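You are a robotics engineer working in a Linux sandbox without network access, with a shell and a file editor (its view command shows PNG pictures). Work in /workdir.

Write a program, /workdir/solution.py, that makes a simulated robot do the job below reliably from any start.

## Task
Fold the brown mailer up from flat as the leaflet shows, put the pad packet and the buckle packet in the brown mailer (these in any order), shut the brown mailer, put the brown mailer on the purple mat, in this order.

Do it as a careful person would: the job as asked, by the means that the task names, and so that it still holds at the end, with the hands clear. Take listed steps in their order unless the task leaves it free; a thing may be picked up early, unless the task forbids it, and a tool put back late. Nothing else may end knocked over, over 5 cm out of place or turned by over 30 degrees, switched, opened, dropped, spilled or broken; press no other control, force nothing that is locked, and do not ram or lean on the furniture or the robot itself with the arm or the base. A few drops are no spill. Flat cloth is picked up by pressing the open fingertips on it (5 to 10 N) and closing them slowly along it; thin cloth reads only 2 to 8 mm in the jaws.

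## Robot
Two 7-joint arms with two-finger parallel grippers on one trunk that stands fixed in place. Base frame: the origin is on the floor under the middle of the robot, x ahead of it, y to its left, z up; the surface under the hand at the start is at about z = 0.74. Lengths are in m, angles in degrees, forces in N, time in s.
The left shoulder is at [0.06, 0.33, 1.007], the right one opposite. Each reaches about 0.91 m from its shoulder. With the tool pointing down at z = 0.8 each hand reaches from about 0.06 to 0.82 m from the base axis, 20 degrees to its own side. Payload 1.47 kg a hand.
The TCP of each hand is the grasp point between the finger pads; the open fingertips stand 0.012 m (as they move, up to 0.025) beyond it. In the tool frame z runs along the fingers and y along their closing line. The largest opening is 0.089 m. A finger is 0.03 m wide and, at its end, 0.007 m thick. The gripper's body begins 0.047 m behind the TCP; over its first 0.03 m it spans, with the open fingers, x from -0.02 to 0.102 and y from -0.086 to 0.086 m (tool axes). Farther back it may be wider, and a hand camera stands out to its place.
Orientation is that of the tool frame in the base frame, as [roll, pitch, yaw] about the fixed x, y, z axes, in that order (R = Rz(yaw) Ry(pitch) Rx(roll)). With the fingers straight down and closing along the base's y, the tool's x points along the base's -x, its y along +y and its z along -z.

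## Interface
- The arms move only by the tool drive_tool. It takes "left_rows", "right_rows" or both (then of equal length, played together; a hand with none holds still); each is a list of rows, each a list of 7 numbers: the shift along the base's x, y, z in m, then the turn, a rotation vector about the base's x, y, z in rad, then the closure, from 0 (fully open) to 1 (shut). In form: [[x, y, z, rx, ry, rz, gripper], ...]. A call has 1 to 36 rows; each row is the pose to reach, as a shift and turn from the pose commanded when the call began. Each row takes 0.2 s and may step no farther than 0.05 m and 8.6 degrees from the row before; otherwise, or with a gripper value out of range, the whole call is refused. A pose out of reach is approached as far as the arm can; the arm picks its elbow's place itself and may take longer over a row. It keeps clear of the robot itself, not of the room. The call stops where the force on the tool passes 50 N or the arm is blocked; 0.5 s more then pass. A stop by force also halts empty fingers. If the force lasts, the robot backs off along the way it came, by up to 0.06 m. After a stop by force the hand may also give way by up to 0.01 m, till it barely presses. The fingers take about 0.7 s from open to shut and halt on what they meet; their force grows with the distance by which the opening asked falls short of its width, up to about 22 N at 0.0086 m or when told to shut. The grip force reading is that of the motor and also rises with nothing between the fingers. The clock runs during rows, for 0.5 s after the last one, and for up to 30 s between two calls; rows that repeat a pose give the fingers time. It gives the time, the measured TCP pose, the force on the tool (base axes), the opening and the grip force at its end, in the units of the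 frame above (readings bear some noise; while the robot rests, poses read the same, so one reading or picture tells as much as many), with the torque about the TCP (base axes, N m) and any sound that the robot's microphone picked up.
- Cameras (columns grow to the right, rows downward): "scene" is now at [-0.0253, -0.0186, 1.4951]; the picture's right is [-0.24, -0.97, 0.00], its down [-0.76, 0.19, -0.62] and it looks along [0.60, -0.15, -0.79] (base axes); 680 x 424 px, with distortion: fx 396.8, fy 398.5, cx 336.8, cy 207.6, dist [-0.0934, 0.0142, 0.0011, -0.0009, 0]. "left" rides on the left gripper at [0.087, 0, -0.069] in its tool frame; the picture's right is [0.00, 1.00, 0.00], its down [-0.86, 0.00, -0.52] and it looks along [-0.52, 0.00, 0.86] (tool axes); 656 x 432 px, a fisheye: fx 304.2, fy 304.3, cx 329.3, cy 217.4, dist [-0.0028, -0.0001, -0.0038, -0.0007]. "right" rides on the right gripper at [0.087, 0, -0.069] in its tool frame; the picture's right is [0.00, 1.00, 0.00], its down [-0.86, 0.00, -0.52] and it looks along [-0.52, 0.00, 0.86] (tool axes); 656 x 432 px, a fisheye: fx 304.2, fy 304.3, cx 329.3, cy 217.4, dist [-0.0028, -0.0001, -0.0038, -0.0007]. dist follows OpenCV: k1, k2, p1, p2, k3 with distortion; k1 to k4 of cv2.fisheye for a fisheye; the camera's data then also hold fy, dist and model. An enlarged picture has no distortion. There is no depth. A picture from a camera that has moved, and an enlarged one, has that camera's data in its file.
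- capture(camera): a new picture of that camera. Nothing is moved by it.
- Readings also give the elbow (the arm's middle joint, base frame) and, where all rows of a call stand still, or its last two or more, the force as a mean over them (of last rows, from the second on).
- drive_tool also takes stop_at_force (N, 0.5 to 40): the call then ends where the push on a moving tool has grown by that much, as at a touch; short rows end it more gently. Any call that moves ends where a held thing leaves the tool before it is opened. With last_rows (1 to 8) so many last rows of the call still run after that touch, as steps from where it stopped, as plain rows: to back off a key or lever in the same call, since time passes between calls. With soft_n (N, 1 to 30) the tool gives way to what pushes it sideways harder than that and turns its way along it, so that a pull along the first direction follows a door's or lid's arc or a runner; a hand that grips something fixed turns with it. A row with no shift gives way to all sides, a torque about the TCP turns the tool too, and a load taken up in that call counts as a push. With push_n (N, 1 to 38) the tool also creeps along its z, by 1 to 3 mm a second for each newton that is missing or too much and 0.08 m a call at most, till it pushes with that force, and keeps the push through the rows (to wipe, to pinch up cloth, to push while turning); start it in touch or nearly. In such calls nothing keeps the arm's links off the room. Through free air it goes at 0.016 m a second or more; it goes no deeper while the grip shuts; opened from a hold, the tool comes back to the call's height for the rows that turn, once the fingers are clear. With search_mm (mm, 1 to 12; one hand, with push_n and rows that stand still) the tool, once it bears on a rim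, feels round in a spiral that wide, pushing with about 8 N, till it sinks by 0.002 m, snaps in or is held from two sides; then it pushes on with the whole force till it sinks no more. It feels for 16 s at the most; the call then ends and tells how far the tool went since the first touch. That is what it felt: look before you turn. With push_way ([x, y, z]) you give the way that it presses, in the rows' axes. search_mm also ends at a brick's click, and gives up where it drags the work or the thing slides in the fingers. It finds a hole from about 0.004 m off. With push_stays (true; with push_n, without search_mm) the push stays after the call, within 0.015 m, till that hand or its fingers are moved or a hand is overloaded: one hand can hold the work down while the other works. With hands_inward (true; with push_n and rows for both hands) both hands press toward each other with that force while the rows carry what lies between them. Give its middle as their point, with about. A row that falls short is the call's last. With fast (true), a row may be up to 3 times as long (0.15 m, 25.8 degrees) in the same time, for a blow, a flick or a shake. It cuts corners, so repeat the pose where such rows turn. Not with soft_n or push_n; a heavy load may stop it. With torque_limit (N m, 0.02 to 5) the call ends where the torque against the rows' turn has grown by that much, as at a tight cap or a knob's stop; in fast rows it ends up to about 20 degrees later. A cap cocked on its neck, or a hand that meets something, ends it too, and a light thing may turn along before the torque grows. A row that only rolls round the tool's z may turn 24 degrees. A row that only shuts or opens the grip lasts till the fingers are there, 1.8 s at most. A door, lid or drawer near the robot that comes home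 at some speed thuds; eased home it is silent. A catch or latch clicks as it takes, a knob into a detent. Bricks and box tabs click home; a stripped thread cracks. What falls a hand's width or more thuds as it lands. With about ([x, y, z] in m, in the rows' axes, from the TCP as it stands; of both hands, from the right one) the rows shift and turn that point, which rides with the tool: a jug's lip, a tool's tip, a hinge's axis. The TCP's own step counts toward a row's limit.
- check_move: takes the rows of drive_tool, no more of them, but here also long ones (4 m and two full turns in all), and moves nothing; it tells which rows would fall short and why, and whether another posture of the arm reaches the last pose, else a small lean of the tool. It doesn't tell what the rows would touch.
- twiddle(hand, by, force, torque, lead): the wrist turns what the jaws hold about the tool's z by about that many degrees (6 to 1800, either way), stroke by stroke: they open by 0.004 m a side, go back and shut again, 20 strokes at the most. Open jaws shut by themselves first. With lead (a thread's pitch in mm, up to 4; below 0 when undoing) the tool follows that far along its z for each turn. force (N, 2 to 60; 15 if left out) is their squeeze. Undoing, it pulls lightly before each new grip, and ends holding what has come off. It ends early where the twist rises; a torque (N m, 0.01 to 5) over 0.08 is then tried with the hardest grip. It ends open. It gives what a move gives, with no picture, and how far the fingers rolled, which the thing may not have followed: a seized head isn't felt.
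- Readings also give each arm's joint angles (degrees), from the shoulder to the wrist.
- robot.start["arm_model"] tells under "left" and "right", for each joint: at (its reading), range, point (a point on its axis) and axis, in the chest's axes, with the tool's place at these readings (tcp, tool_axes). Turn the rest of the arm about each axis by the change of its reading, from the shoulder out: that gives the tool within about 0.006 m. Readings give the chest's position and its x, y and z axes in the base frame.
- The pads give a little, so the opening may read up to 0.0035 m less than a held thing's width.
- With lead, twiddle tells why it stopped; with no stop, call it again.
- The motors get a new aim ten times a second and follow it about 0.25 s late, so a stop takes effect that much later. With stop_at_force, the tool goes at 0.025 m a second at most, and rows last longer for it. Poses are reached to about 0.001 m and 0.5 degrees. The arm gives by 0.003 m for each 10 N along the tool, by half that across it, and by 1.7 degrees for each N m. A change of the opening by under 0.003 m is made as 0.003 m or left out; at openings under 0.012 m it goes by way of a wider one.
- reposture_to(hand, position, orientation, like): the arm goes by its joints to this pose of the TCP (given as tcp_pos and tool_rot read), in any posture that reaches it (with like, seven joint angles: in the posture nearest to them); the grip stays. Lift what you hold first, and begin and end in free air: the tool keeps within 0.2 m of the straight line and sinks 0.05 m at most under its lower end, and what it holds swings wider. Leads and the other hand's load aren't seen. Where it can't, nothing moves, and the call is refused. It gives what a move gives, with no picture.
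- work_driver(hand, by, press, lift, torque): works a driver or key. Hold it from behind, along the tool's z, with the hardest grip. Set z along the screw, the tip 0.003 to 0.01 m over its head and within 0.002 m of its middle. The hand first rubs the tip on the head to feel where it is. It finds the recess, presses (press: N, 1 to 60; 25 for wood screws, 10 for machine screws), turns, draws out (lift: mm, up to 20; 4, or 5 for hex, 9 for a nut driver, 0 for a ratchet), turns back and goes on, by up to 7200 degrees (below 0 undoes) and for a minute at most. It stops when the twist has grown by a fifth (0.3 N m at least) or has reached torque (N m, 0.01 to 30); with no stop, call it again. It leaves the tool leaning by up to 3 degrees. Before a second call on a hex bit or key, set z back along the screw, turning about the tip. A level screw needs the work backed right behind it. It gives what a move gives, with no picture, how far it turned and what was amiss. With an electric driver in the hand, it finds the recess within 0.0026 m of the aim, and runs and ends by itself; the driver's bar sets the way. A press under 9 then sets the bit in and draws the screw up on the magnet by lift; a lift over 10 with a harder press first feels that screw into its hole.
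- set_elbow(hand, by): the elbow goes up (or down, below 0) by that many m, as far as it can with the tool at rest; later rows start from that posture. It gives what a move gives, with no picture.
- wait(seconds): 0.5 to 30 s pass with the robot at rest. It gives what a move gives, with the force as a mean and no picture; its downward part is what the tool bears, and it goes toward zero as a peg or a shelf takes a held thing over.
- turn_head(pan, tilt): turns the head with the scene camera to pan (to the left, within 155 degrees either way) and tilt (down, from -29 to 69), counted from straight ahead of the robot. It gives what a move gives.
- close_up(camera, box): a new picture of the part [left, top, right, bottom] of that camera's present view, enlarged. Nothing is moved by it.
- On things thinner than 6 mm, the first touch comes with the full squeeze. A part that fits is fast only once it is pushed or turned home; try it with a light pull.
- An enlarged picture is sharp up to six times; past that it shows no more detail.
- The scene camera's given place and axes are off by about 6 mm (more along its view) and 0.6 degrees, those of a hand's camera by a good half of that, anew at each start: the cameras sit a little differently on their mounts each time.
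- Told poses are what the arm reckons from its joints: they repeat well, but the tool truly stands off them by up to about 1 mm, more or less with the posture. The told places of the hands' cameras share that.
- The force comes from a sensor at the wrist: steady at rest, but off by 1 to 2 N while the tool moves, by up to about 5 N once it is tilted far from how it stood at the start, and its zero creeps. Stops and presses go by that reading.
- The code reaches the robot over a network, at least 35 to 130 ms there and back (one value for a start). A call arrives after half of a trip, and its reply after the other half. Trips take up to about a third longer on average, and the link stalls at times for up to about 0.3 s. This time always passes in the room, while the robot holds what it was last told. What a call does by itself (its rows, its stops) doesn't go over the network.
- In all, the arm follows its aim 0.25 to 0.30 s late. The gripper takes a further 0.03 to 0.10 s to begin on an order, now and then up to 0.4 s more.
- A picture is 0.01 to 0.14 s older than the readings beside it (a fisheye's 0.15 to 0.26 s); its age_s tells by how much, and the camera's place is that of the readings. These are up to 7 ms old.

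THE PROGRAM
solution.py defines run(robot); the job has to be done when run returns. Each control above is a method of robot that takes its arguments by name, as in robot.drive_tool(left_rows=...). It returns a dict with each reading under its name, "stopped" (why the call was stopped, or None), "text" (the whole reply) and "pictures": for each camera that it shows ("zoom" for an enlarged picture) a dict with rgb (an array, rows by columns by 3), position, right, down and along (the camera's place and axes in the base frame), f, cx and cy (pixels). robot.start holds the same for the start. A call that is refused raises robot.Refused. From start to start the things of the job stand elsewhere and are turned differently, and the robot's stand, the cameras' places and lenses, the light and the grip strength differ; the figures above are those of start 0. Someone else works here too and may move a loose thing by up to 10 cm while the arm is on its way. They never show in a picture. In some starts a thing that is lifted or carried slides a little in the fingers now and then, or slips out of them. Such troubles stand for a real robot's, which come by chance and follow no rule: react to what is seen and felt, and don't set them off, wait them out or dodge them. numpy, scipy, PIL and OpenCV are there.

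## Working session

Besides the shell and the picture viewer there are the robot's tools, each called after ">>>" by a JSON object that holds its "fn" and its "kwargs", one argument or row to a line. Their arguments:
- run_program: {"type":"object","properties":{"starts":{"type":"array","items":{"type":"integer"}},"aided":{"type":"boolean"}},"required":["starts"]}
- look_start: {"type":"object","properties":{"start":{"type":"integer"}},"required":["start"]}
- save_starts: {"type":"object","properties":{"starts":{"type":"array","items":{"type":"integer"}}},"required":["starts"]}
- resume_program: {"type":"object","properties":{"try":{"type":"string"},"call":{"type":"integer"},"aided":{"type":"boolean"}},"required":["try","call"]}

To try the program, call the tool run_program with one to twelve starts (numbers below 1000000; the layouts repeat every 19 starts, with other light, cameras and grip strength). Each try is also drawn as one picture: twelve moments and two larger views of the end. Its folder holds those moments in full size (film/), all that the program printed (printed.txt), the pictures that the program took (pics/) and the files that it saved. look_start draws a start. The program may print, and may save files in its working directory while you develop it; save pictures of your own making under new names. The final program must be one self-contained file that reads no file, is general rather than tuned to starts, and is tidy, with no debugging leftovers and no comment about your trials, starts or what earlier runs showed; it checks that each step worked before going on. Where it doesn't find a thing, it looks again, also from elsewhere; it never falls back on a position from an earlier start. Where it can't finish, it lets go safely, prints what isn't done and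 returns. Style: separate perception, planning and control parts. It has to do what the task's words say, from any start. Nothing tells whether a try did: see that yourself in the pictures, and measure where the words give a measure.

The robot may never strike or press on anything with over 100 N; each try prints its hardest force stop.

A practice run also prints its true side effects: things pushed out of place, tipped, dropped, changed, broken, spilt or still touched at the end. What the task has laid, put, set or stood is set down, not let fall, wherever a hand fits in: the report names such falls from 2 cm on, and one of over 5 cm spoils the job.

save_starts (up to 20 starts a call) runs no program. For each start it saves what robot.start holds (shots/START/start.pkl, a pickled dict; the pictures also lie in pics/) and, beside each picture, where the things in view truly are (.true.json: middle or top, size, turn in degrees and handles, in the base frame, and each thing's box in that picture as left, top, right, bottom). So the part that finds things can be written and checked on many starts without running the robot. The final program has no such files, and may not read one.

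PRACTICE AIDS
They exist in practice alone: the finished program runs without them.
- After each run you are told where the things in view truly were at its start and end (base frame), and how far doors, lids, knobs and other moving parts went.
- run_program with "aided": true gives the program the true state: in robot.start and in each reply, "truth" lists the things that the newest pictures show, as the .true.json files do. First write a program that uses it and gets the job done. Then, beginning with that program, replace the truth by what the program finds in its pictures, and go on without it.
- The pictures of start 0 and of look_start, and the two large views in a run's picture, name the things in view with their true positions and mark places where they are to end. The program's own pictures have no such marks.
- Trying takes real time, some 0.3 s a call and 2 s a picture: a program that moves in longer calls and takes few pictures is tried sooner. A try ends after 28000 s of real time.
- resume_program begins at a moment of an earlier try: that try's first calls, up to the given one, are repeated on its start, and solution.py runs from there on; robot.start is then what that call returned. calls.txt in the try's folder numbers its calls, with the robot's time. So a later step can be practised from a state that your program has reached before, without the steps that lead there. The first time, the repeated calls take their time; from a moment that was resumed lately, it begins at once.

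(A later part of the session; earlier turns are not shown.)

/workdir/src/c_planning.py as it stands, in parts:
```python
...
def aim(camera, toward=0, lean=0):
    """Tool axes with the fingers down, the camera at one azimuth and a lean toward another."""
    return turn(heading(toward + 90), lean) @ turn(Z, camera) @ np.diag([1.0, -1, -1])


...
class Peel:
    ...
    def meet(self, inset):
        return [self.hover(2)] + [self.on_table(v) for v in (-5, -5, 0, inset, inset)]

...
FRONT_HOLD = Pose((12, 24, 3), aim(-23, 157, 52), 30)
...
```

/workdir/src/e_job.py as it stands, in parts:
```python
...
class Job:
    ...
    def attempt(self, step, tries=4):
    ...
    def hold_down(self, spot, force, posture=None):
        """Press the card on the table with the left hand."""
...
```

```bash
cd /workdir && ./ed <<'EOF'
sub('C','aim(-90 - 35 * side, bearing','aim(-90 - 70 * side, bearing')
sub('J','self.hold_down(FRONT_HOLD, 30)','self.hold_down(FRONT_HOLD, 25)')
sub('D','peel.meet(inset), step=8)','peel.meet(inset), step=3)')
sub('C','''camera=-19.5, bites=[(20, 6.5), (24, 5.5), (27, 5.5)],
                 crack=44, push=4.2, give=3)''','''camera=-19.5,
                 bites=[(20, 6.5), (24, 5.5), (29, 5.5), (29, 5)], crack=44, push=4.2, give=3)''')
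sub('J','def attempt(self, step, tries=4):','def attempt(self, step, tries=5):')
sub('W',"for n in options[c]} if m","for n in options[c] if n!='floor'} if m")
EOF
./mk "truth=False,tries=5"
```

```text
(no output)
```

>>> {"fn": "run_program", "kwargs": {
  "starts": [86,88,90,91,92,93,94,95,100,102,103,104],
  "aided": true
}}

```text
start 86: the program ran to its end; ended at 835 s after 412 calls; force stops 0; side effects: none; picture: runs/073_start86/film.png
truly, at the start (base frame, m): brown mailer middle [0.483, 0.019, 0.741], turned -103.0 degrees; pad packet middle [0.728, 0.32, 0.748], turned -75.0 degrees; brown mailer inside top [0.486, 0.018, 0.743], turned -103.0 degrees; buckle packet middle [0.71, 0.427, 0.748], turned -177.0 degrees; purple mat top [0.57, -0.35, 0.742], turned -90.0 degrees; brown mailer right wall top middle [0.449, -0.126, 0.741], turned to -0.0 degrees (shut 90.0, open 0.0); brown mailer right inner wall middle [0.441, -0.156, 0.741], turned to -0.0 degrees (shut 90.0, open 0.0); brown mailer right outer wall middle [0.456, -0.095, 0.741], turned to -0.0 degrees (shut 90.0, open 0.0); brown mailer right front ear middle [0.382, -0.068, 0.741], turned to -0.0 degrees (shut 90.0, open 0.0); brown mailer right back ear middle [0.535, -0.104, 0.741], turned to 0.0 degrees (shut 90.0, open 0.0); brown mailer right lid wing middle [0.615, -0.113, 0.741], turned to 0.0 degrees (shut 90.0, open 0.0); brown mailer front wall middle [0.405, 0.037, 0.741], turned to 0.0 degrees (shut 90.0, open 0.0); brown mailer back wall middle [0.561, 0.0, 0.741], turned to -0.0 degrees (shut 90.0, open 0.0); lamp box middle [0.46, 0.771, 0.761], turned -3.0 degrees; brown mailer lid middle [0.637, -0.017, 0.741], turned to -0.0 degrees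 (shut 90.0, open 0.0); brown mailer left outer wall middle [0.509, 0.133, 0.741], turned to -0.0 degrees (shut 90.0, open 0.0)
truly, at the end (base frame, m): brown mailer middle [0.57, -0.349, 0.743], turned -89.0 degrees; pad packet middle [0.573, -0.323, 0.753], turned -180.0 degrees; brown mailer front wall middle [0.518, -0.35, 0.772], turned to 89.3 degrees (shut 90.0, open 0.0); brown mailer right wall top middle [0.571, -0.435, 0.8], turned to 92.5 degrees (shut 90.0, open 0.0); brown mailer tuck flap middle [0.521, -0.35, 0.771], turned to 88.3 degrees (shut 90.0, open 0.0); brown mailer right front ear middle [0.541, -0.435, 0.771], turned to 89.4 degrees (shut 90.0, open 0.0); brown mailer lid middle [0.57, -0.349, 0.798], turned to 91.2 degrees (shut 90.0, open 0.0); brown mailer right lid wing middle [0.572, -0.427, 0.778], turned to 88.9 degrees (shut 90.0, open 0.0); brown mailer right inner wall middle [0.571, -0.431, 0.773], turned to 86.8 degrees (shut 90.0, open 0.0); brown mailer right outer wall middle [0.571, -0.438, 0.772], turned to 89.5 degrees (shut 90.0, open 0.0); brown mailer left wall top middle [0.569, -0.264, 0.8], turned to 92.8 degrees (shut 90.0, open 0.0); brown mailer left front ear middle [0.539, -0.265, 0.771], turned to 89.7 degrees (shut 90.0, open 0.0); brown mailer left lid wing middle [0.57, -0.272, 0.778], turned to 88.9 degrees (shut 90.0, open 0.0); brown mailer left inner wall middle [0.569, -0.268, 0.772], turned to 86.4 degrees (shut 90.0, open 0.0); brown mailer left outer wall middle [0.569, -0.261, 0.772], turned to 89.5 degrees (shut 90.0, open 0.0); brown mailer back wall middle [0.621, -0.349, 0.772], turned to 91.1 degrees (shut 90.0, open 0.0)
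truly, parts that move: brown mailer right wall top turns from 90 (shut) to 0 (open) degrees: -0 at the start, -0 to 94.3 on the way, 92.5 at the end; brown mailer right inner wall turns from 90 (shut) to 0 (open) degrees: -0 at the start, -0 to 109.4 on the way, 86.8 at the end; brown mailer right outer wall turns from 90 (shut) to 0 (open) degrees: -0 at the start, -0 to 90.4 on the way, 89.5 at the end; brown mailer right front ear turns from 90 (shut) to 0 (open) degrees: -0 at the start, -61.4 to 161 on the way, 89.4 at the end; brown mailer right back ear turns from 90 (shut) to 0 (open) degrees: 0 at the start, -72.8 to 153.9 on the way, 89.5 at the end; brown mailer right lid wing turns from 90 (shut) to 0 (open) degrees: 0 at the start, -7.6 to 151.3 on the way, 88.9 at the end; brown mailer front wall turns from 90 (shut) to 0 (open) degrees: 0 at the start, -0.1 to 155.8 on the way, 89.3 at the end; brown mailer back wall turns from 90 (shut) to 0 (open) degrees: -0 at the start, -0 to 161.2 on the way, 91.1 at the end

start 88: the program ran to its end; ended at 669 s after 337 calls; force stops 0; side effects: none; picture: runs/073_start88/film.png
truly, at the start (base frame, m): brown mailer middle [0.617, 0.097, 0.741], turned -151.0 degrees; pad packet middle [0.526, 0.332, 0.748], turned 158.0 degrees; brown mailer inside top [0.619, 0.093, 0.743], turned -151.0 degrees; buckle packet middle [0.775, 0.319, 0.748], turned -137.0 degrees; purple mat top [0.62, -0.4, 0.742], turned -90.0 degrees; brown mailer right inner wall middle [0.46, 0.009, 0.741], turned to -0.0 degrees (shut 90.0, open 0.0); brown mailer right wall top middle [0.487, 0.024, 0.741], turned to -0.0 degrees (shut 90.0, open 0.0); brown mailer right back ear middle [0.562, -0.024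, 0.741], turned to 0.0 degrees (shut 90.0, open 0.0); brown mailer right outer wall middle [0.515, 0.04, 0.741], turned to -0.0 degrees (shut 90.0, open 0.0); brown mailer right lid wing middle [0.61, -0.089, 0.741], turned to 0.0 degrees (shut 90.0, open 0.0); brown mailer right front ear middle [0.485, 0.113, 0.741], turned to -0.0 degrees (shut 90.0, open 0.0); lamp box middle [0.51, 0.721, 0.761], turned -3.0 degrees; brown mailer back wall middle [0.656, 0.027, 0.741], turned to -0.0 degrees (shut 90.0, open 0.0); brown mailer lid middle [0.695, -0.041, 0.741], turned to -0.0 degrees (shut 90.0, open 0.0); brown mailer front wall middle [0.578, 0.166, 0.741], turned to 0.0 degrees (shut 90.0, open 0.0); pad box middle [0.51, 0.809, 0.756], turned -2.0 degrees
truly, at the end (base frame, m): brown mailer middle [0.462, 0.001, 0.741], turned -90.0 degrees; pad packet middle [0.526, 0.332, 0.748], turned 158.0 degrees; brown mailer inside top [0.466, 0.001, 0.743], turned -90.0 degrees; buckle packet middle [0.464, -0.04, 0.751], turned -180.0 degrees; purple mat top [0.62, -0.4, 0.742], turned -90.0 degrees; brown mailer left lid wing middle [0.51, 0.099, 0.849], turned to 1.1 degrees (shut 90.0, open 0.0); brown mailer left outer wall middle [0.461, 0.09, 0.77], turned to 89.5 degrees (shut 90.0, open 0.0); brown mailer left wall top middle [0.461, 0.086, 0.798], turned to 94.2 degrees (shut 90.0, open 0.0); brown mailer left inner wall middle [0.461, 0.082, 0.77], turned to 85.0 degrees (shut 90.0, open 0.0); brown mailer back wall middle [0.513, 0.001, 0.77], turned to 90.6 degrees (shut 90.0, open 0.0); brown mailer lid middle [0.511, 0.001, 0.848], turned to 1.1 degrees (shut 90.0, open 0.0); brown mailer front wall middle [0.41, 0.001, 0.77], turned to 90.6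 degrees (shut 90.0, open 0.0); brown mailer tuck flap middle [0.509, 0.001, 0.923], turned to 0.2 degrees (shut 90.0, open 0.0); lamp box middle [0.51, 0.721, 0.761], turned -3.0 degrees; brown mailer right lid wing middle [0.512, -0.096, 0.849], turned to -0.1 degrees (shut 90.0, open 0.0); brown mailer right inner wall middle [0.462, -0.08, 0.77], turned to 85.0 degrees (shut 90.0, open 0.0)
truly, parts that move: brown mailer right inner wall turns from 90 (shut) to 0 (open) degrees: -0 at the start, -0 to 110 on the way, 85 at the end; brown mailer right wall top turns from 90 (shut) to 0 (open) degrees: -0 at the start, -0 to 94.3 on the way, 94.3 at the end; brown mailer right back ear turns from 90 (shut) to 0 (open) degrees: 0 at the start, -70.8 to 154.9 on the way, 89.4 at the end; brown mailer right outer wall turns from 90 (shut) to 0 (open) degrees: -0 at the start, -0 to 90.4 on the way, 89.5 at the end; brown mailer right lid wing turns from 90 (shut) to 0 (open) degrees: 0 at the start, -1.2 to 6.6 on the way, -0.1 at the end; brown mailer right front ear turns from 90 (shut) to 0 (open) degrees: -0 at the start, -67.7 to 160.2 on the way, 89.4 at the end; brown mailer back wall turns from 90 (shut) to 0 (open) degrees: -0 at the start, -0 to 160.7 on the way, 90.6 at the end; brown mailer lid turns from 90 (shut) to 0 (open) degrees: -0 at the start, -13.5 to 12.2 on the way, 1.1 at the end

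start 90: the program ran to its end; ended at 865 s after 426 calls; force stops 0; side effects: none; picture: runs/073_start90/film.png
truly, at the start (base frame, m): brown mailer middle [0.576, -0.029, 0.742], turned -134.0 degrees; pad packet middle [0.738, 0.236, 0.748], turned 176.0 degrees; brown mailer inside top [0.579, -0.032, 0.744], turned -134.0 degrees; buckle packet middle [0.584, 0.221, 0.748], turned -37.0 degrees; purple mat top [0.57, -0.35, 0.742], turned -90.0 degrees; brown mailer right inner wall middle [0.451, -0.158, 0.743], turned to -0.0 degrees (shut 90.0, open 0.0); brown mailer right wall top middle [0.472, -0.135, 0.743], turned to -0.0 degrees (shut 90.0, open 0.0); brown mailer right back ear middle [0.557, -0.161, 0.743], turned to -0.0 degrees (shut 90.0, open 0.0); brown mailer right outer wall middle [0.494, -0.113, 0.742], turned to -0.0 degrees (shut 90.0, open 0.0); brown mailer right lid wing middle [0.622, -0.21, 0.743], turned to 0.2 degrees (shut 90.0, open 0.0); brown mailer right front ear middle [0.445, -0.051, 0.742], turned to -0.0 degrees (shut 90.0, open 0.0); brown mailer back wall middle [0.634, -0.085, 0.743], turned to 0.1 degrees (shut 90.0, open 0.0); brown mailer lid middle [0.69, -0.14, 0.743], turned to 0.0 degrees (shut 90.0, open 0.0); brown mailer front wall middle [0.519, 0.027, 0.742], turned to 0.0 degrees (shut 90.0, open 0.0); lamp box middle [0.46, 0.771, 0.761], turned -3.0 degrees; brown mailer tuck flap middle [0.743, -0.192, 0.743], turned to -0.0 degrees (shut 90.0, open 0.0)
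truly, at the end (base frame, m): brown mailer middle [0.569, -0.349, 0.743], turned -89.0 degrees; pad packet middle [0.573, -0.324, 0.753], turned 1.0 degrees; brown mailer front wall middle [0.518, -0.35, 0.772], turned to 89.3 degrees (shut 90.0, open 0.0); brown mailer tuck flap middle [0.521, -0.35, 0.771], turned to 88.4 degrees (shut 90.0, open 0.0); brown mailer right wall top middle [0.571, -0.434, 0.8], turned to 92.6 degrees (shut 90.0, open 0.0); brown mailer right front ear middle [0.542, -0.435, 0.771], turned to 89.5 degrees (shut 90.0, open 0.0); brown mailer lid middle [0.57, -0.349, 0.798], turned to 91.2 degrees (shut 90.0, open 0.0); brown mailer right lid wing middle [0.572, -0.427, 0.778], turned to 88.9 degrees (shut 90.0, open 0.0); brown mailer right inner wall middle [0.571, -0.431, 0.773], turned to 86.7 degrees (shut 90.0, open 0.0); brown mailer right outer wall middle [0.571, -0.438, 0.772], turned to 89.5 degrees (shut 90.0, open 0.0); brown mailer left wall top middle [0.568, -0.264, 0.8], turned to 92.3 degrees (shut 90.0, open 0.0); brown mailer left front ear middle [0.539, -0.265, 0.771], turned to 89.8 degrees (shut 90.0, open 0.0); brown mailer left lid wing middle [0.569, -0.272, 0.778], turned to 89.4 degrees (shut 90.0, open 0.0); brown mailer left inner wall middle [0.568, -0.268, 0.773], turned to 87.0 degrees (shut 90.0, open 0.0); brown mailer left outer wall middle [0.568, -0.261, 0.772], turned to 89.5 degrees (shut 90.0, open 0.0); brown mailer back wall middle [0.62, -0.348, 0.772], turned to 91.1 degrees (shut 90.0, open 0.0)
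truly, parts that move: brown mailer right inner wall turns from 90 (shut) to 0 (open) degrees: -0 at the start, -0 to 109.9 on the way, 86.7 at the end; brown mailer right wall top turns from 90 (shut) to 0 (open) degrees: -0 at the start, -0 to 94.1 on the way, 92.6 at the end; brown mailer right back ear turns from 90 (shut) to 0 (open) degrees: -0 at the start, -73.2 to 156.5 on the way, 89.4 at the end; brown mailer right outer wall turns from 90 (shut) to 0 (open) degrees: -0 at the start, -0 to 90.6 on the way, 89.5 at the end; brown mailer right lid wing turns from 90 (shut) to 0 (open) degrees: 0.2 at the start, -11.5 to 153 on the way, 88.9 at the end; brown mailer right front ear turns from 90 (shut) to 0 (open) degrees: -0 at the start, -61.7 to 159.8 on the way, 89.5 at the end; brown mailer back wall turns from 90 (shut) to 0 (open) degrees: 0.1 at the start, -0 to 161.3 on the way, 91.1 at the end; brown mailer lid turns from 90 (shut) to 0 (open) degrees: 0 at the start, -14.8 to 91.3 on the way, 91.2 at the end

start 91: the program ran to its end; ended at 89 s after 60 calls; force stops 0; side effects: none; picture: runs/073_start91/film.png
truly, at the start (base frame, m): brown mailer middle [0.533, -0.028, 0.741], turned -179.0 degrees; pad packet middle [0.62, 0.221, 0.748], turned -102.0 degrees; brown mailer inside top [0.533, -0.032, 0.743], turned -179.0 degrees; buckle packet middle [0.448, 0.176, 0.748], turned -33.0 degrees; purple mat top [0.52, -0.4, 0.742], turned -90.0 degrees; brown mailer tuck flap middle [0.539, -0.261, 0.741], turned to -0.0 degrees (shut 90.0, open 0.0); brown mailer left lid wing middle [0.634, -0.184, 0.741], turned to 0.0 degrees (shut 90.0, open 0.0); brown mailer lid middle [0.537, -0.186, 0.741], turned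 to -0.0 degrees (shut 90.0, open 0.0); brown mailer front wall middle [0.531, 0.052, 0.741], turned to 0.0 degrees (shut 90.0, open 0.0); brown mailer right front ear middle [0.423, 0.048, 0.741], turned to -0.0 degrees (shut 90.0, open 0.0); brown mailer back wall middle [0.535, -0.108, 0.741], turned to -0.0 degrees (shut 90.0, open 0.0); brown mailer right lid wing middle [0.439, -0.189, 0.741], turned to 0.0 degrees (shut 90.0, open 0.0); brown mailer left back ear middle [0.642, -0.104, 0.741], turned to 0.0 degrees (shut 90.0, open 0.0); brown mailer left front ear middle [0.638, 0.053, 0.741], turned to -0.0 degrees (shut 90.0, open 0.0); brown mailer right back ear middle [0.427, -0.109, 0.741], turned to 0.0 degrees (shut 90.0, open 0.0); brown mailer right outer wall middle [0.416, -0.031, 0.741], turned to -0.0 degrees (shut 90.0, open 0.0)
truly, at the end (base frame, m): brown mailer middle [0.533, -0.028, 0.741], turned -179.0 degrees; pad packet middle [0.62, 0.221, 0.748], turned -102.0 degrees; brown mailer inside top [0.533, -0.032, 0.743], turned -179.0 degrees; buckle packet middle [0.448, 0.176, 0.748], turned -33.0 degrees; purple mat top [0.52, -0.4, 0.742], turned -90.0 degrees; brown mailer left front ear middle [0.638, 0.053, 0.741], turned to -0.0 degrees (shut 90.0, open 0.0); brown mailer front wall middle [0.531, 0.052, 0.741], turned to 0.0 degrees (shut 90.0, open 0.0); brown mailer left outer wall middle [0.65, -0.025, 0.741], turned to -0.0 degrees (shut 90.0, open 0.0); brown mailer left wall top middle [0.681, -0.024, 0.741], turned to -0.0 degrees (shut 90.0, open 0.0); brown mailer right front ear middle [0.423, 0.048, 0.741], turned to -0.0 degrees (shut 90.0, open 0.0); brown mailer left inner wall middle [0.712, -0.023, 0.741],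 turned to -0.0 degrees (shut 90.0, open 0.0); leaflet middle [0.847, 0.007, 0.873], turned -86.0 degrees; brown mailer right outer wall middle [0.416, -0.031, 0.741], turned to -0.0 degrees (shut 90.0, open 0.0); brown mailer left back ear middle [0.642, -0.104, 0.741], turned to 0.0 degrees (shut 90.0, open 0.0); brown mailer back wall middle [0.535, -0.108, 0.741], turned to -0.0 degrees (shut 90.0, open 0.0); brown mailer right wall top middle [0.384, -0.032, 0.741], turned to -0.0 degrees (shut 90.0, open 0.0)
truly, parts that move: brown mailer tuck flap turns from 90 (shut) to 0 (open) degrees: -0 at the start, -0 to -0 on the way, -0 at the end; brown mailer left lid wing turns from 90 (shut) to 0 (open) degrees: 0 at the start, 0 to 0 on the way, 0 at the end; brown mailer lid turns from 90 (shut) to 0 (open) degrees: -0 at the start, -0 to -0 on the way, -0 at the end; brown mailer front wall turns from 90 (shut) to 0 (open) degrees: 0 at the start, 0 to 0 on the way, 0 at the end; brown mailer right front ear turns from 90 (shut) to 0 (open) degrees: -0 at the start, -0 to -0 on the way, -0 at the end; brown mailer back wall turns from 90 (shut) to 0 (open) degrees: -0 at the start, -0 to -0 on the way, -0 at the end; brown mailer right lid wing turns from 90 (shut) to 0 (open) degrees: 0 at the start, 0 to 0 on the way, 0 at the end; brown mailer left back ear turns from 90 (shut) to 0 (open) degrees: 0 at the start, 0 to 0 on the way, 0 at the end

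start 92: the program ran to its end; ended at 830 s after 405 calls; force stops 0; side effects: none; picture: runs/073_start92/film.png
truly, at the start (base frame, m): brown mailer middle [0.539, 0.054, 0.741], turned -46.0 degrees; pad packet middle [0.469, 0.433, 0.748], turned -47.0 degrees; brown mailer inside top [0.542, 0.057, 0.743], turned -46.0 degrees; buckle packet middle [0.477, 0.309, 0.748], turned -40.0 degrees; purple mat top [0.57, -0.3, 0.742], turned -90.0 degrees; brown mailer right front ear middle [0.557, -0.078, 0.741], turned to -0.0 degrees (shut 90.0, open 0.0); brown mailer front wall middle [0.481, -0.001, 0.741], turned to 0.0 degrees (shut 90.0, open 0.0); brown mailer right outer wall middle [0.62, -0.03, 0.741], turned to -0.0 degrees (shut 90.0, open 0.0); brown mailer left front ear middle [0.408, 0.077, 0.741], turned to -0.0 degrees (shut 90.0, open 0.0); brown mailer right wall top middle [0.642, -0.053, 0.741], turned to -0.0 degrees (shut 90.0, open 0.0); brown mailer right inner wall middle [0.664, -0.076, 0.741], turned to -0.0 degrees (shut 90.0, open 0.0); brown mailer left inner wall middle [0.414, 0.184, 0.741], turned to -0.0 degrees (shut 90.0, open 0.0); brown mailer left wall top middle [0.436, 0.161, 0.741], turned to -0.0 degrees (shut 90.0, open 0.0); brown mailer left outer wall middle [0.458, 0.138, 0.741], turned to -0.0 degrees (shut 90.0, open 0.0); brown mailer right back ear middle [0.67, 0.031, 0.741], turned to 0.0 degrees (shut 90.0, open 0.0); brown mailer back wall middle [0.597, 0.11, 0.741], turned to -0.0 degrees (shut 90.0, open 0.0)
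truly, at the end (base frame, m): brown mailer middle [0.572, -0.301, 0.743], turned -90.0 degrees; pad packet middle [0.576, -0.274, 0.753], turned -180.0 degrees; brown mailer right wall top middle [0.572, -0.386, 0.8], turned to 92.4 degrees (shut 90.0, open 0.0); brown mailer right front ear middle [0.543, -0.386, 0.771], turned to 89.4 degrees (shut 90.0, open 0.0); brown mailer front wall middle [0.52, -0.301, 0.772], turned to 89.3 degrees (shut 90.0, open 0.0); brown mailer tuck flap middle [0.523, -0.301, 0.771], turned to 88.4 degrees (shut 90.0, open 0.0); brown mailer right lid wing middle [0.573, -0.378, 0.778], turned to 89.6 degrees (shut 90.0, open 0.0); brown mailer right outer wall middle [0.573, -0.389, 0.772], turned to 89.5 degrees (shut 90.0, open 0.0); brown mailer right inner wall middle [0.572, -0.382, 0.773], turned to 86.9 degrees (shut 90.0, open 0.0); brown mailer lid middle [0.573, -0.301, 0.798], turned to 91.2 degrees (shut 90.0, open 0.0); brown mailer left wall top middle [0.572, -0.215, 0.8], turned to 92.9 degrees (shut 90.0, open 0.0); brown mailer left front ear middle [0.542, -0.216, 0.771], turned to 89.6 degrees (shut 90.0, open 0.0); brown mailer left lid wing middle [0.573, -0.223, 0.778], turned to 89.1 degrees (shut 90.0, open 0.0); brown mailer back wall middle [0.623, -0.3, 0.772], turned to 91.1 degrees (shut 90.0, open 0.0); brown mailer left inner wall middle [0.572, -0.219, 0.772], turned to 86.4 degrees (shut 90.0, open 0.0); brown mailer left outer wall middle [0.572, -0.212, 0.772], turned to 89.5 degrees (shut 90.0, open 0.0)
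truly, parts that move: brown mailer right front ear turns from 90 (shut) to 0 (open) degrees: -0 at the start, -59.4 to 158.5 on the way, 89.4 at the end; brown mailer front wall turns from 90 (shut) to 0 (open) degrees: 0 at the start, 0 to 155.2 on the way, 89.3 at the end; brown mailer right outer wall turns from 90 (shut) to 0 (open) degrees: -0 at the start, -0 to 90.5 on the way, 89.5 at the end; brown mailer left front ear turns from 90 (shut) to 0 (open) degrees: -0 at the start, -59.4 to 162.4 on the way, 89.6 at the end; brown mailer right wall top turns from 90 (shut) to 0 (open) degrees: -0 at the start, -0 to 94.9 on the way, 92.4 at the end; brown mailer right inner wall turns from 90 (shut) to 0 (open) degrees: -0 at the start, -0 to 109.5 on the way, 86.9 at the end; brown mailer left inner wall turns from 90 (shut) to 0 (open) degrees: -0 at the start, -0 to 109.3 on the way, 86.4 at the end; brown mailer left wall top turns from 90 (shut) to 0 (open) degrees: -0 at the start, -0.6 to 94.9 on the way, 92.9 at the end

start 93: the program ran to its end; ended at 927 s after 472 calls; force stops 0; side effects: none; picture: runs/073_start93/film.png
truly, at the start (base frame, m): brown mailer middle [0.422, 0.023, 0.741], turned -113.0 degrees; pad packet middle [0.326, 0.305, 0.748], turned 27.0 degrees; brown mailer inside top [0.426, 0.021, 0.743], turned -113.0 degrees; buckle packet middle [0.641, 0.149, 0.748], turned -164.0 degrees; purple mat top [0.47, -0.4, 0.742], turned -90.0 degrees; brown mailer right lid wing middle [0.53, -0.129, 0.741], turned to 0.0 degrees (shut 90.0, open 0.0); brown mailer right back ear middle [0.453, -0.106, 0.741], turned to 0.0 degrees (shut 90.0, open 0.0); brown mailer right inner wall middle [0.352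, -0.143, 0.741], turned to -0.0 degrees (shut 90.0, open 0.0); brown mailer lid middle [0.568, -0.039, 0.741], turned to -0.0 degrees (shut 90.0, open 0.0); brown mailer right wall top middle [0.364, -0.114, 0.741], turned to -0.0 degrees (shut 90.0, open 0.0); brown mailer tuck flap middle [0.637, -0.067, 0.741], turned to -0.0 degrees (shut 90.0, open 0.0); brown mailer right outer wall middle [0.376, -0.085, 0.741], turned to -0.0 degrees (shut 90.0, open 0.0); brown mailer left front ear middle [0.391, 0.152, 0.741], turned to -0.0 degrees (shut 90.0, open 0.0); brown mailer back wall middle [0.496, -0.008, 0.741], turned to -0.0 degrees (shut 90.0, open 0.0); brown mailer left inner wall middle [0.492, 0.189, 0.741], turned to -0.0 degrees (shut 90.0, open 0.0); brown mailer left wall top middle [0.48, 0.16, 0.741], turned to -0.0 degrees (shut 90.0, open 0.0)
truly, at the end (base frame, m): brown mailer middle [0.47, -0.4, 0.743], turned -90.0 degrees; pad packet middle [0.473, -0.375, 0.769], turned 180.0 degrees; brown mailer tuck flap middle [0.421, -0.4, 0.788], turned to 96.9 degrees (shut 90.0, open 0.0); brown mailer lid middle [0.471, -0.4, 0.807], turned to 81.7 degrees (shut 90.0, open 0.0); brown mailer right wall top middle [0.47, -0.485, 0.801], turned to 89.8 degrees (shut 90.0, open 0.0); brown mailer front wall middle [0.418, -0.4, 0.772], turned to 89.4 degrees (shut 90.0, open 0.0); brown mailer right lid wing middle [0.468, -0.477, 0.786], turned to 88.7 degrees (shut 90.0, open 0.0); brown mailer right front ear middle [0.441, -0.485, 0.771], turned to 89.5 degrees (shut 90.0, open 0.0); brown mailer left wall top middle [0.469, -0.315, 0.8], turned to 92.4 degrees (shut 90.0, open 0.0); brown mailer right inner wall middle [0.47, -0.481, 0.773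], turned to 89.5 degrees (shut 90.0, open 0.0); brown mailer right outer wall middle [0.47, -0.489, 0.772], turned to 89.5 degrees (shut 90.0, open 0.0); brown mailer left lid wing middle [0.467, -0.323, 0.786], turned to 88.7 degrees (shut 90.0, open 0.0); brown mailer left front ear middle [0.44, -0.315, 0.771], turned to 89.7 degrees (shut 90.0, open 0.0); brown mailer left inner wall middle [0.469, -0.319, 0.773], turned to 86.8 degrees (shut 90.0, open 0.0); brown mailer left outer wall middle [0.469, -0.311, 0.772], turned to 89.5 degrees (shut 90.0, open 0.0); brown mailer back wall middle [0.521, -0.4, 0.772], turned to 91.1 degrees (shut 90.0, open 0.0)
truly, parts that move: brown mailer right lid wing turns from 90 (shut) to 0 (open) degrees: 0 at the start, -10.8 to 151.6 on the way, 88.7 at the end; brown mailer right back ear turns from 90 (shut) to 0 (open) degrees: 0 at the start, -70.7 to 154.5 on the way, 89.4 at the end; brown mailer right inner wall turns from 90 (shut) to 0 (open) degrees: -0 at the start, -0 to 109.5 on the way, 89.5 at the end; brown mailer lid turns from 90 (shut) to 0 (open) degrees: -0 at the start, -13.3 to 82.4 on the way, 81.7 at the end; brown mailer right wall top turns from 90 (shut) to 0 (open) degrees: -0 at the start, -0 to 94.2 on the way, 89.8 at the end; brown mailer tuck flap turns from 90 (shut) to 0 (open) degrees: -0 at the start, -0.6 to 125.9 on the way, 96.9 at the end; brown mailer right outer wall turns from 90 (shut) to 0 (open) degrees: -0 at the start, -0 to 90.5 on the way, 89.5 at the end; brown mailer left front ear turns from 90 (shut) to 0 (open) degrees: -0 at the start, -59.1 to 162.1 on the way, 89.7 at the end

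start 94: the program ran to its end; ended at 922 s after 435 calls; force stops 0; side effects: none; picture: runs/073_start94/film.png
truly, at the start (base frame, m): brown mailer middle [0.606, -0.087, 0.741], turned 136.0 degrees; pad packet middle [0.736, 0.1, 0.748], turned 164.0 degrees; brown mailer inside top [0.603, -0.09, 0.743], turned 136.0 degrees; buckle packet middle [0.585, 0.179, 0.748], turned -152.0 degrees; purple mat top [0.57, -0.45, 0.742], turned -90.0 degrees; brown mailer right lid wing middle [0.425, -0.134, 0.741], turned to 0.0 degrees (shut 90.0, open 0.0); brown mailer tuck flap middle [0.445, -0.255, 0.741], turned to -0.0 degrees (shut 90.0, open 0.0); brown mailer lid middle [0.496, -0.201, 0.741], turned to -0.0 degrees (shut 90.0, open 0.0); brown mailer right back ear middle [0.474, -0.069, 0.741], turned to 0.0 degrees (shut 90.0, open 0.0); brown mailer right inner wall middle [0.476, 0.037, 0.741], turned to -0.0 degrees (shut 90.0, open 0.0); brown mailer back wall middle [0.55, -0.145, 0.741], turned to -0.0 degrees (shut 90.0, open 0.0); brown mailer right wall top middle [0.498, 0.016, 0.741], turned to -0.0 degrees (shut 90.0, open 0.0); brown mailer left lid wing middle [0.567, -0.269, 0.741], turned to 0.0 degrees (shut 90.0, open 0.0); brown mailer right outer wall middle [0.521, -0.006, 0.741], turned to -0.0 degrees (shut 90.0, open 0.0); brown mailer left back ear middle [0.629, -0.218, 0.741], turned to 0.0 degrees (shut 90.0, open 0.0); brown mailer right front ear middle [0.582, 0.044, 0.741], turned to -0.0 degrees (shut 90.0, open 0.0)
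truly, at the end (base frame, m): brown mailer middle [0.574, -0.451, 0.743], turned -89.0 degrees; pad packet middle [0.578, -0.425, 0.753], turned 1.0 degrees; brown mailer front wall middle [0.522, -0.452, 0.772], turned to 89.3 degrees (shut 90.0, open 0.0); brown mailer tuck flap middle [0.525, -0.452, 0.771], turned to 88.3 degrees (shut 90.0, open 0.0); brown mailer lid middle [0.574, -0.451, 0.798], turned to 91.2 degrees (shut 90.0, open 0.0); brown mailer left wall top middle [0.573, -0.366, 0.8], turned to 93.0 degrees (shut 90.0, open 0.0); brown mailer left front ear middle [0.544, -0.366, 0.771], turned to 89.7 degrees (shut 90.0, open 0.0); brown mailer right wall top middle [0.575, -0.536, 0.8], turned to 92.8 degrees (shut 90.0, open 0.0); brown mailer left lid wing middle [0.574, -0.374, 0.778], turned to 89.0 degrees (shut 90.0, open 0.0); brown mailer left inner wall middle [0.573, -0.37, 0.772], turned to 86.3 degrees (shut 90.0, open 0.0); brown mailer left outer wall middle [0.573, -0.362, 0.772], turned to 89.5 degrees (shut 90.0, open 0.0); brown mailer right lid wing middle [0.576, -0.528, 0.778], turned to 89.0 degrees (shut 90.0, open 0.0); brown mailer right inner wall middle [0.575, -0.532, 0.772], turned to 86.4 degrees (shut 90.0, open 0.0); brown mailer right outer wall middle [0.575, -0.54, 0.772], turned to 89.5 degrees (shut 90.0, open 0.0); brown mailer left back ear middle [0.601, -0.366, 0.77], turned to 89.5 degrees (shut 90.0, open 0.0); brown mailer back wall middle [0.625, -0.45, 0.772], turned to 91.1 degrees (shut 90.0, open 0.0)
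truly, parts that move: brown mailer right lid wing turns from 90 (shut) to 0 (open) degrees: 0 at the start, -11.3 to 155.3 on the way, 89 at the end; brown mailer tuck flap turns from 90 (shut) to 0 (open) degrees: -0 at the start, -0.1 to 125.8 on the way, 88.3 at the end; brown mailer lid turns from 90 (shut) to 0 (open) degrees: -0 at the start, -14.7 to 91.3 on the way, 91.2 at the end; brown mailer right back ear turns from 90 (shut) to 0 (open) degrees: 0 at the start, -72.6 to 156.3 on the way, 89.5 at the end; brown mailer right inner wall turns from 90 (shut) to 0 (open) degrees: -0 at the start, -0 to 110 on the way, 86.4 at the end; brown mailer back wall turns from 90 (shut) to 0 (open) degrees: -0 at the start, -0 to 161.1 on the way, 91.1 at the end; brown mailer right wall top turns from 90 (shut) to 0 (open) degrees: -0 at the start, -0 to 94.7 on the way, 92.8 at the end; brown mailer left lid wing turns from 90 (shut) to 0 (open) degrees: 0 at the start, 0 to 154.2 on the way, 89 at the end

start 95: the program ran to its end; ended at 890 s after 417 calls; force stops 0; side effects: none; picture: runs/073_start95/film.png
truly, at the start (base frame, m): brown mailer middle [0.697, -0.086, 0.741], turned 92.0 degrees; pad packet middle [0.518, 0.122, 0.748], turned -80.0 degrees; brown mailer inside top [0.693, -0.086, 0.743], turned 92.0 degrees; buckle packet middle [0.478, 0.209, 0.748], turned -5.0 degrees; purple mat top [0.62, -0.45, 0.742], turned -90.0 degrees; brown mailer tuck flap middle [0.464, -0.094, 0.741], turned to -0.0 degrees (shut 90.0, open 0.0); brown mailer left lid wing middle [0.542, -0.189, 0.741], turned to 0.0 degrees (shut 90.0, open 0.0); brown mailer lid middle [0.539, -0.091, 0.741], turned to -0.0 degrees (shut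 90.0, open 0.0); brown mailer left back ear middle [0.623, -0.196, 0.741], turned to 0.0 degrees (shut 90.0, open 0.0); brown mailer back wall middle [0.617, -0.089, 0.741], turned to -0.0 degrees (shut 90.0, open 0.0); brown mailer right lid wing middle [0.535, 0.006, 0.741], turned to 0.0 degrees (shut 90.0, open 0.0); brown mailer left outer wall middle [0.701, -0.203, 0.741], turned to -0.0 degrees (shut 90.0, open 0.0); brown mailer right back ear middle [0.615, 0.019, 0.741], turned to 0.0 degrees (shut 90.0, open 0.0); brown mailer left wall top middle [0.703, -0.235, 0.741], turned to -0.0 degrees (shut 90.0, open 0.0); brown mailer left inner wall middle [0.704, -0.266, 0.741], turned to -0.0 degrees (shut 90.0, open 0.0); brown mailer right inner wall middle [0.691, 0.094, 0.741], turned to -0.0 degrees (shut 90.0, open 0.0)
truly, at the end (base frame, m): brown mailer middle [0.605, -0.438, 0.743], turned -90.0 degrees; pad packet middle [0.608, -0.413, 0.753], turned 180.0 degrees; brown mailer front wall middle [0.553, -0.438, 0.772], turned to 89.3 degrees (shut 90.0, open 0.0); brown mailer tuck flap middle [0.556, -0.438, 0.771], turned to 88.4 degrees (shut 90.0, open 0.0); brown mailer lid middle [0.606, -0.438, 0.798], turned to 91.2 degrees (shut 90.0, open 0.0); brown mailer left front ear middle [0.576, -0.353, 0.771], turned to 89.6 degrees (shut 90.0, open 0.0); brown mailer left wall top middle [0.605, -0.353, 0.8], turned to 92.4 degrees (shut 90.0, open 0.0); brown mailer right wall top middle [0.606, -0.523, 0.8], turned to 92.4 degrees (shut 90.0, open 0.0); brown mailer left lid wing middle [0.606, -0.361, 0.778], turned to 88.9 degrees (shut 90.0, open 0.0); brown mailer left inner wall middle [0.605, -0.357, 0.773], turned to 86.8 degrees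 (shut 90.0, open 0.0); brown mailer right lid wing middle [0.607, -0.515, 0.778], turned to 88.9 degrees (shut 90.0, open 0.0); brown mailer left outer wall middle [0.605, -0.349, 0.772], turned to 89.5 degrees (shut 90.0, open 0.0); brown mailer right inner wall middle [0.606, -0.519, 0.773], turned to 86.8 degrees (shut 90.0, open 0.0); brown mailer right outer wall middle [0.606, -0.527, 0.772], turned to 89.5 degrees (shut 90.0, open 0.0); lamp box middle [0.51, 0.671, 0.761], turned -3.0 degrees; brown mailer back wall middle [0.656, -0.438, 0.772], turned to 91.1 degrees (shut 90.0, open 0.0)
truly, parts that move: brown mailer tuck flap turns from 90 (shut) to 0 (open) degrees: -0 at the start, -0.1 to 125.7 on the way, 88.4 at the end; brown mailer left lid wing turns from 90 (shut) to 0 (open) degrees: 0 at the start, 0 to 153.2 on the way, 88.9 at the end; brown mailer lid turns from 90 (shut) to 0 (open) degrees: -0 at the start, -12.5 to 91.3 on the way, 91.2 at the end; brown mailer left back ear turns from 90 (shut) to 0 (open) degrees: 0 at the start, -71.1 to 156.6 on the way, 89.5 at the end; brown mailer back wall turns from 90 (shut) to 0 (open) degrees: -0 at the start, -0 to 160.7 on the way, 91.1 at the end; brown mailer right lid wing turns from 90 (shut) to 0 (open) degrees: 0 at the start, -11.8 to 152.8 on the way, 88.9 at the end; brown mailer left outer wall turns from 90 (shut) to 0 (open) degrees: -0 at the start, -1 to 90.4 on the way, 89.5 at the end; brown mailer right back ear turns from 90 (shut) to 0 (open) degrees: 0 at the start, -71.1 to 153.4 on the way, 89.5 at the end

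start 100: the program ran to its end; ended at 853 s after 423 calls; force stops 0; side effects: none; picture: runs/073_start100/film.png
truly, at the start (base frame, m): brown mailer middle [0.467, -0.047, 0.741], turned -136.0 degrees; pad packet middle [0.531, 0.221, 0.748], turned -171.0 degrees; brown mailer inside top [0.47, -0.05, 0.743], turned -136.0 degrees; buckle packet middle [0.381, 0.162, 0.748], turned -89.0 degrees; purple mat top [0.52, -0.4, 0.742], turned -90.0 degrees; brown mailer left front ear middle [0.49, 0.084, 0.741], turned to -0.0 degrees (shut 90.0, open 0.0); brown mailer front wall middle [0.412, 0.011, 0.741], turned to 0.0 degrees (shut 90.0, open 0.0); brown mailer left outer wall middle [0.552, 0.034, 0.741], turned to -0.0 degrees (shut 90.0, open 0.0); brown mailer left wall top middle [0.575, 0.056, 0.741], turned to -0.0 degrees (shut 90.0, open 0.0); brown mailer right back ear middle [0.444, -0.178, 0.741], turned to 0.0 degrees (shut 90.0, open 0.0); brown mailer left inner wall middle [0.597, 0.078, 0.741], turned to -0.0 degrees (shut 90.0, open 0.0); brown mailer right inner wall middle [0.337, -0.171, 0.741], turned to -0.0 degrees (shut 90.0, open 0.0); brown mailer right wall top middle [0.36, -0.15, 0.741], turned to -0.0 degrees (shut 90.0, open 0.0); brown mailer right outer wall middle [0.383, -0.128, 0.741], turned to -0.0 degrees (shut 90.0, open 0.0); brown mailer right lid wing middle [0.507, -0.229, 0.741], turned to 0.0 degrees (shut 90.0, open 0.0); brown mailer right front ear middle [0.335, -0.064, 0.741], turned to -0.0 degrees (shut 90.0, open 0.0)
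truly, at the end (base frame, m): brown mailer middle [0.522, -0.399, 0.743], turned -89.0 degrees; pad packet middle [0.519, -0.363, 0.753], turned 0.0 degrees; brown mailer front wall middle [0.47, -0.4, 0.772], turned to 89.3 degrees (shut 90.0, open 0.0); brown mailer tuck flap middle [0.473, -0.4, 0.771], turned to 88.3 degrees (shut 90.0, open 0.0); brown mailer lid middle [0.522, -0.399, 0.798], turned to 91.2 degrees (shut 90.0, open 0.0); brown mailer right wall top middle [0.523, -0.485, 0.8], turned to 92.6 degrees (shut 90.0, open 0.0); brown mailer right front ear middle [0.494, -0.485, 0.771], turned to 89.4 degrees (shut 90.0, open 0.0); brown mailer left wall top middle [0.52, -0.314, 0.8], turned to 92.7 degrees (shut 90.0, open 0.0); brown mailer right lid wing middle [0.524, -0.477, 0.778], turned to 88.9 degrees (shut 90.0, open 0.0); brown mailer right inner wall middle [0.523, -0.481, 0.773], turned to 86.7 degrees (shut 90.0, open 0.0); brown mailer right outer wall middle [0.523, -0.488, 0.772], turned to 89.5 degrees (shut 90.0, open 0.0); brown mailer left front ear middle [0.491, -0.315, 0.771], turned to 89.9 degrees (shut 90.0, open 0.0); brown mailer left lid wing middle [0.521, -0.322, 0.778], turned to 88.9 degrees (shut 90.0, open 0.0); brown mailer left inner wall middle [0.52, -0.318, 0.773], turned to 86.6 degrees (shut 90.0, open 0.0); brown mailer left outer wall middle [0.52, -0.311, 0.772], turned to 89.5 degrees (shut 90.0, open 0.0); brown mailer back wall middle [0.573, -0.399, 0.772], turned to 91.1 degrees (shut 90.0, open 0.0)
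truly, parts that move: brown mailer left front ear turns from 90 (shut) to 0 (open) degrees: -0 at the start, -58.9 to 163.1 on the way, 89.9 at the end; brown mailer front wall turns from 90 (shut) to 0 (open) degrees: 0 at the start, 0 to 155 on the way, 89.3 at the end; brown mailer left outer wall turns from 90 (shut) to 0 (open) degrees: -0 at the start, -1 to 90.6 on the way, 89.5 at the end; brown mailer left wall top turns from 90 (shut) to 0 (open) degrees: -0 at the start, -0.6 to 94.4 on the way, 92.7 at the end; brown mailer right back ear turns from 90 (shut) to 0 (open) degrees: 0 at the start, -70.4 to 154.5 on the way, 89.4 at the end; brown mailer left inner wall turns from 90 (shut) to 0 (open) degrees: -0 at the start, -0 to 109.1 on the way, 86.6 at the end; brown mailer right inner wall turns from 90 (shut) to 0 (open) degrees: -0 at the start, -0 to 109.4 on the way, 86.7 at the end; brown mailer right wall top turns from 90 (shut) to 0 (open) degrees: -0 at the start, -0 to 94.5 on the way, 92.6 at the end

start 102: the program ran to its end; ended at 846 s after 410 calls; force stops 0; side effects: none; picture: runs/073_start102/film.png
truly, at the start (base frame, m): brown mailer middle [0.567, -0.083, 0.741], turned -63.0 degrees; pad packet middle [0.835, 0.209, 0.748], turned -152.0 degrees; brown mailer inside top [0.571, -0.081, 0.743], turned -63.0 degrees; buckle packet middle [0.601, 0.33, 0.748], turned -140.0 degrees; purple mat top [0.62, -0.45, 0.742], turned -90.0 degrees; lamp box middle [0.51, 0.671, 0.761], turned -3.0 degrees; pad box middle [0.51, 0.759, 0.756], turned -2.0 degrees; header sign middle [0.69, 0.695, 0.785], turned 0.0 degrees; brown mailer front wall middle [0.496, -0.119, 0.741], turned to 0.0 degrees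 (shut 90.0, open 0.0); brown mailer right front ear middle [0.546, -0.214, 0.741], turned to -0.0 degrees (shut 90.0, open 0.0); brown mailer left front ear middle [0.448, -0.023, 0.741], turned to -0.0 degrees (shut 90.0, open 0.0); brown mailer right outer wall middle [0.62, -0.187, 0.741], turned to -0.0 degrees (shut 90.0, open 0.0); brown mailer right wall top middle [0.635, -0.215, 0.741], turned to -0.0 degrees (shut 90.0, open 0.0); brown mailer left outer wall middle [0.514, 0.021, 0.741], turned to -0.0 degrees (shut 90.0, open 0.0); brown mailer right inner wall middle [0.649, -0.243, 0.741], turned to -0.0 degrees (shut 90.0, open 0.0); brown mailer left wall top middle [0.499, 0.049, 0.741], turned to -0.0 degrees (shut 90.0, open 0.0)
truly, at the end (base frame, m): brown mailer middle [0.608, -0.437, 0.743], turned -89.0 degrees; pad packet middle [0.613, -0.41, 0.753], turned 1.0 degrees; brown mailer inside top [0.612, -0.436, 0.745], turned -89.0 degrees; purple mat top [0.62, -0.45, 0.742], turned -90.0 degrees; brown mailer front wall middle [0.557, -0.437, 0.772], turned to 89.3 degrees (shut 90.0, open 0.0); brown mailer tuck flap middle [0.56, -0.437, 0.771], turned to 88.4 degrees (shut 90.0, open 0.0); brown mailer lid middle [0.609, -0.437, 0.798], turned to 91.2 degrees (shut 90.0, open 0.0); brown mailer left front ear middle [0.577, -0.352, 0.771], turned to 89.7 degrees (shut 90.0, open 0.0); brown mailer left wall top middle [0.607, -0.351, 0.8], turned to 92.9 degrees (shut 90.0, open 0.0); brown mailer right wall top middle [0.61, -0.522, 0.8], turned to 92.5 degrees (shut 90.0, open 0.0); brown mailer left lid wing middle [0.608, -0.359, 0.778], turned to 88.9 degrees (shut 90.0, open 0.0); brown mailer left inner wall middle [0.607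, -0.355, 0.772], turned to 86.4 degrees (shut 90.0, open 0.0); brown mailer right lid wing middle [0.611, -0.514, 0.778], turned to 88.9 degrees (shut 90.0, open 0.0); brown mailer left outer wall middle [0.607, -0.348, 0.772], turned to 89.5 degrees (shut 90.0, open 0.0); brown mailer right inner wall middle [0.61, -0.518, 0.773], turned to 86.8 degrees (shut 90.0, open 0.0); brown mailer right outer wall middle [0.61, -0.525, 0.772], turned to 89.5 degrees (shut 90.0, open 0.0)
truly, parts that move: brown mailer front wall turns from 90 (shut) to 0 (open) degrees: 0 at the start, -0.4 to 157.9 on the way, 89.3 at the end; brown mailer right front ear turns from 90 (shut) to 0 (open) degrees: -0 at the start, -68.3 to 161.8 on the way, 89.4 at the end; brown mailer left front ear turns from 90 (shut) to 0 (open) degrees: -0 at the start, -68.3 to 163.3 on the way, 89.7 at the end; brown mailer right outer wall turns from 90 (shut) to 0 (open) degrees: -0 at the start, -0 to 90.4 on the way, 89.5 at the end; brown mailer right wall top turns from 90 (shut) to 0 (open) degrees: -0 at the start, -0 to 94.5 on the way, 92.5 at the end; brown mailer left outer wall turns from 90 (shut) to 0 (open) degrees: -0 at the start, -0.9 to 90.4 on the way, 89.5 at the end; brown mailer right inner wall turns from 90 (shut) to 0 (open) degrees: -0 at the start, -0 to 109.8 on the way, 86.8 at the end; brown mailer left wall top turns from 90 (shut) to 0 (open) degrees: -0 at the start, -0.6 to 95 on the way, 92.9 at the end

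start 103: the program ran to its end; ended at 1071 s after 551 calls; force stops 2, the hardest at 50 N; side effects: none; picture: runs/073_start103/film.png
truly, at the start (base frame, m): brown mailer middle [0.43, -0.156, 0.742], turned -60.0 degrees; pad packet middle [0.345, 0.15, 0.748], turned 4.0 degrees; brown mailer inside top [0.434, -0.154, 0.743], turned -60.0 degrees; buckle packet middle [0.55, 0.197, 0.748], turned -36.0 degrees; purple mat top [0.47, -0.45, 0.742], turned -90.0 degrees; brown mailer left lid wing middle [0.518, 0.008, 0.742], turned to 0.0 degrees (shut 90.0, open 0.0); brown mailer left back ear middle [0.444, -0.024, 0.742], turned to 0.0 degrees (shut 90.0, open 0.0); brown mailer left inner wall middle [0.34, 0.0, 0.742], turned to 0.0 degrees (shut 90.0, open 0.0); brown mailer left wall top middle [0.355, -0.027, 0.742], turned to 0.0 degrees (shut 90.0, open 0.0); brown mailer left outer wall middle [0.371, -0.055, 0.742], turned to 0.0 degrees (shut 90.0, open 0.0); brown mailer right front ear middle [0.416, -0.288, 0.742], turned to -0.0 degrees (shut 90.0, open 0.0); brown mailer front wall middle [0.361, -0.196, 0.742], turned to -0.0 degrees (shut 90.0, open 0.0); brown mailer right outer wall middle [0.489, -0.257, 0.742], turned to 1.1 degrees (shut 90.0, open 0.0); brown mailer lid middle [0.567, -0.076, 0.742], turned to -0.0 degrees (shut 90.0, open 0.0); brown mailer right wall top middle [0.505, -0.285, 0.743], turned to 0.0 degrees (shut 90.0, open 0.0); brown mailer back wall middle [0.499, -0.116, 0.742], turned to -0.0 degrees (shut 90.0, open 0.0)
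truly, at the end (base frame, m): brown mailer middle [0.472, -0.45, 0.743], turned -90.0 degrees; pad packet middle [0.475, -0.425, 0.769], turned -179.0 degrees; brown mailer lid middle [0.472, -0.45, 0.798], turned to 91.2 degrees (shut 90.0, open 0.0); brown mailer front wall middle [0.42, -0.45, 0.772], turned to 89.3 degrees (shut 90.0, open 0.0); brown mailer tuck flap middle [0.423, -0.45, 0.771], turned to 88.4 degrees (shut 90.0, open 0.0); brown mailer left wall top middle [0.471, -0.365, 0.8], turned to 92.6 degrees (shut 90.0, open 0.0); brown mailer left front ear middle [0.442, -0.365, 0.771], turned to 89.9 degrees (shut 90.0, open 0.0); brown mailer right wall top middle [0.472, -0.535, 0.801], turned to 89.3 degrees (shut 90.0, open 0.0); brown mailer left lid wing middle [0.472, -0.373, 0.778], turned to 89.0 degrees (shut 90.0, open 0.0); brown mailer left inner wall middle [0.471, -0.369, 0.773], turned to 86.7 degrees (shut 90.0, open 0.0); brown mailer left outer wall middle [0.471, -0.362, 0.772], turned to 89.5 degrees (shut 90.0, open 0.0); brown mailer right lid wing middle [0.473, -0.527, 0.778], turned to 89.0 degrees (shut 90.0, open 0.0); brown mailer right inner wall middle [0.472, -0.531, 0.773], turned to 90.0 degrees (shut 90.0, open 0.0); brown mailer right outer wall middle [0.472, -0.539, 0.772], turned to 89.5 degrees (shut 90.0, open 0.0); brown mailer back wall middle [0.523, -0.45, 0.772], turned to 91.1 degrees (shut 90.0, open 0.0); lamp box middle [0.36, 0.671, 0.761], turned -3.0 degrees
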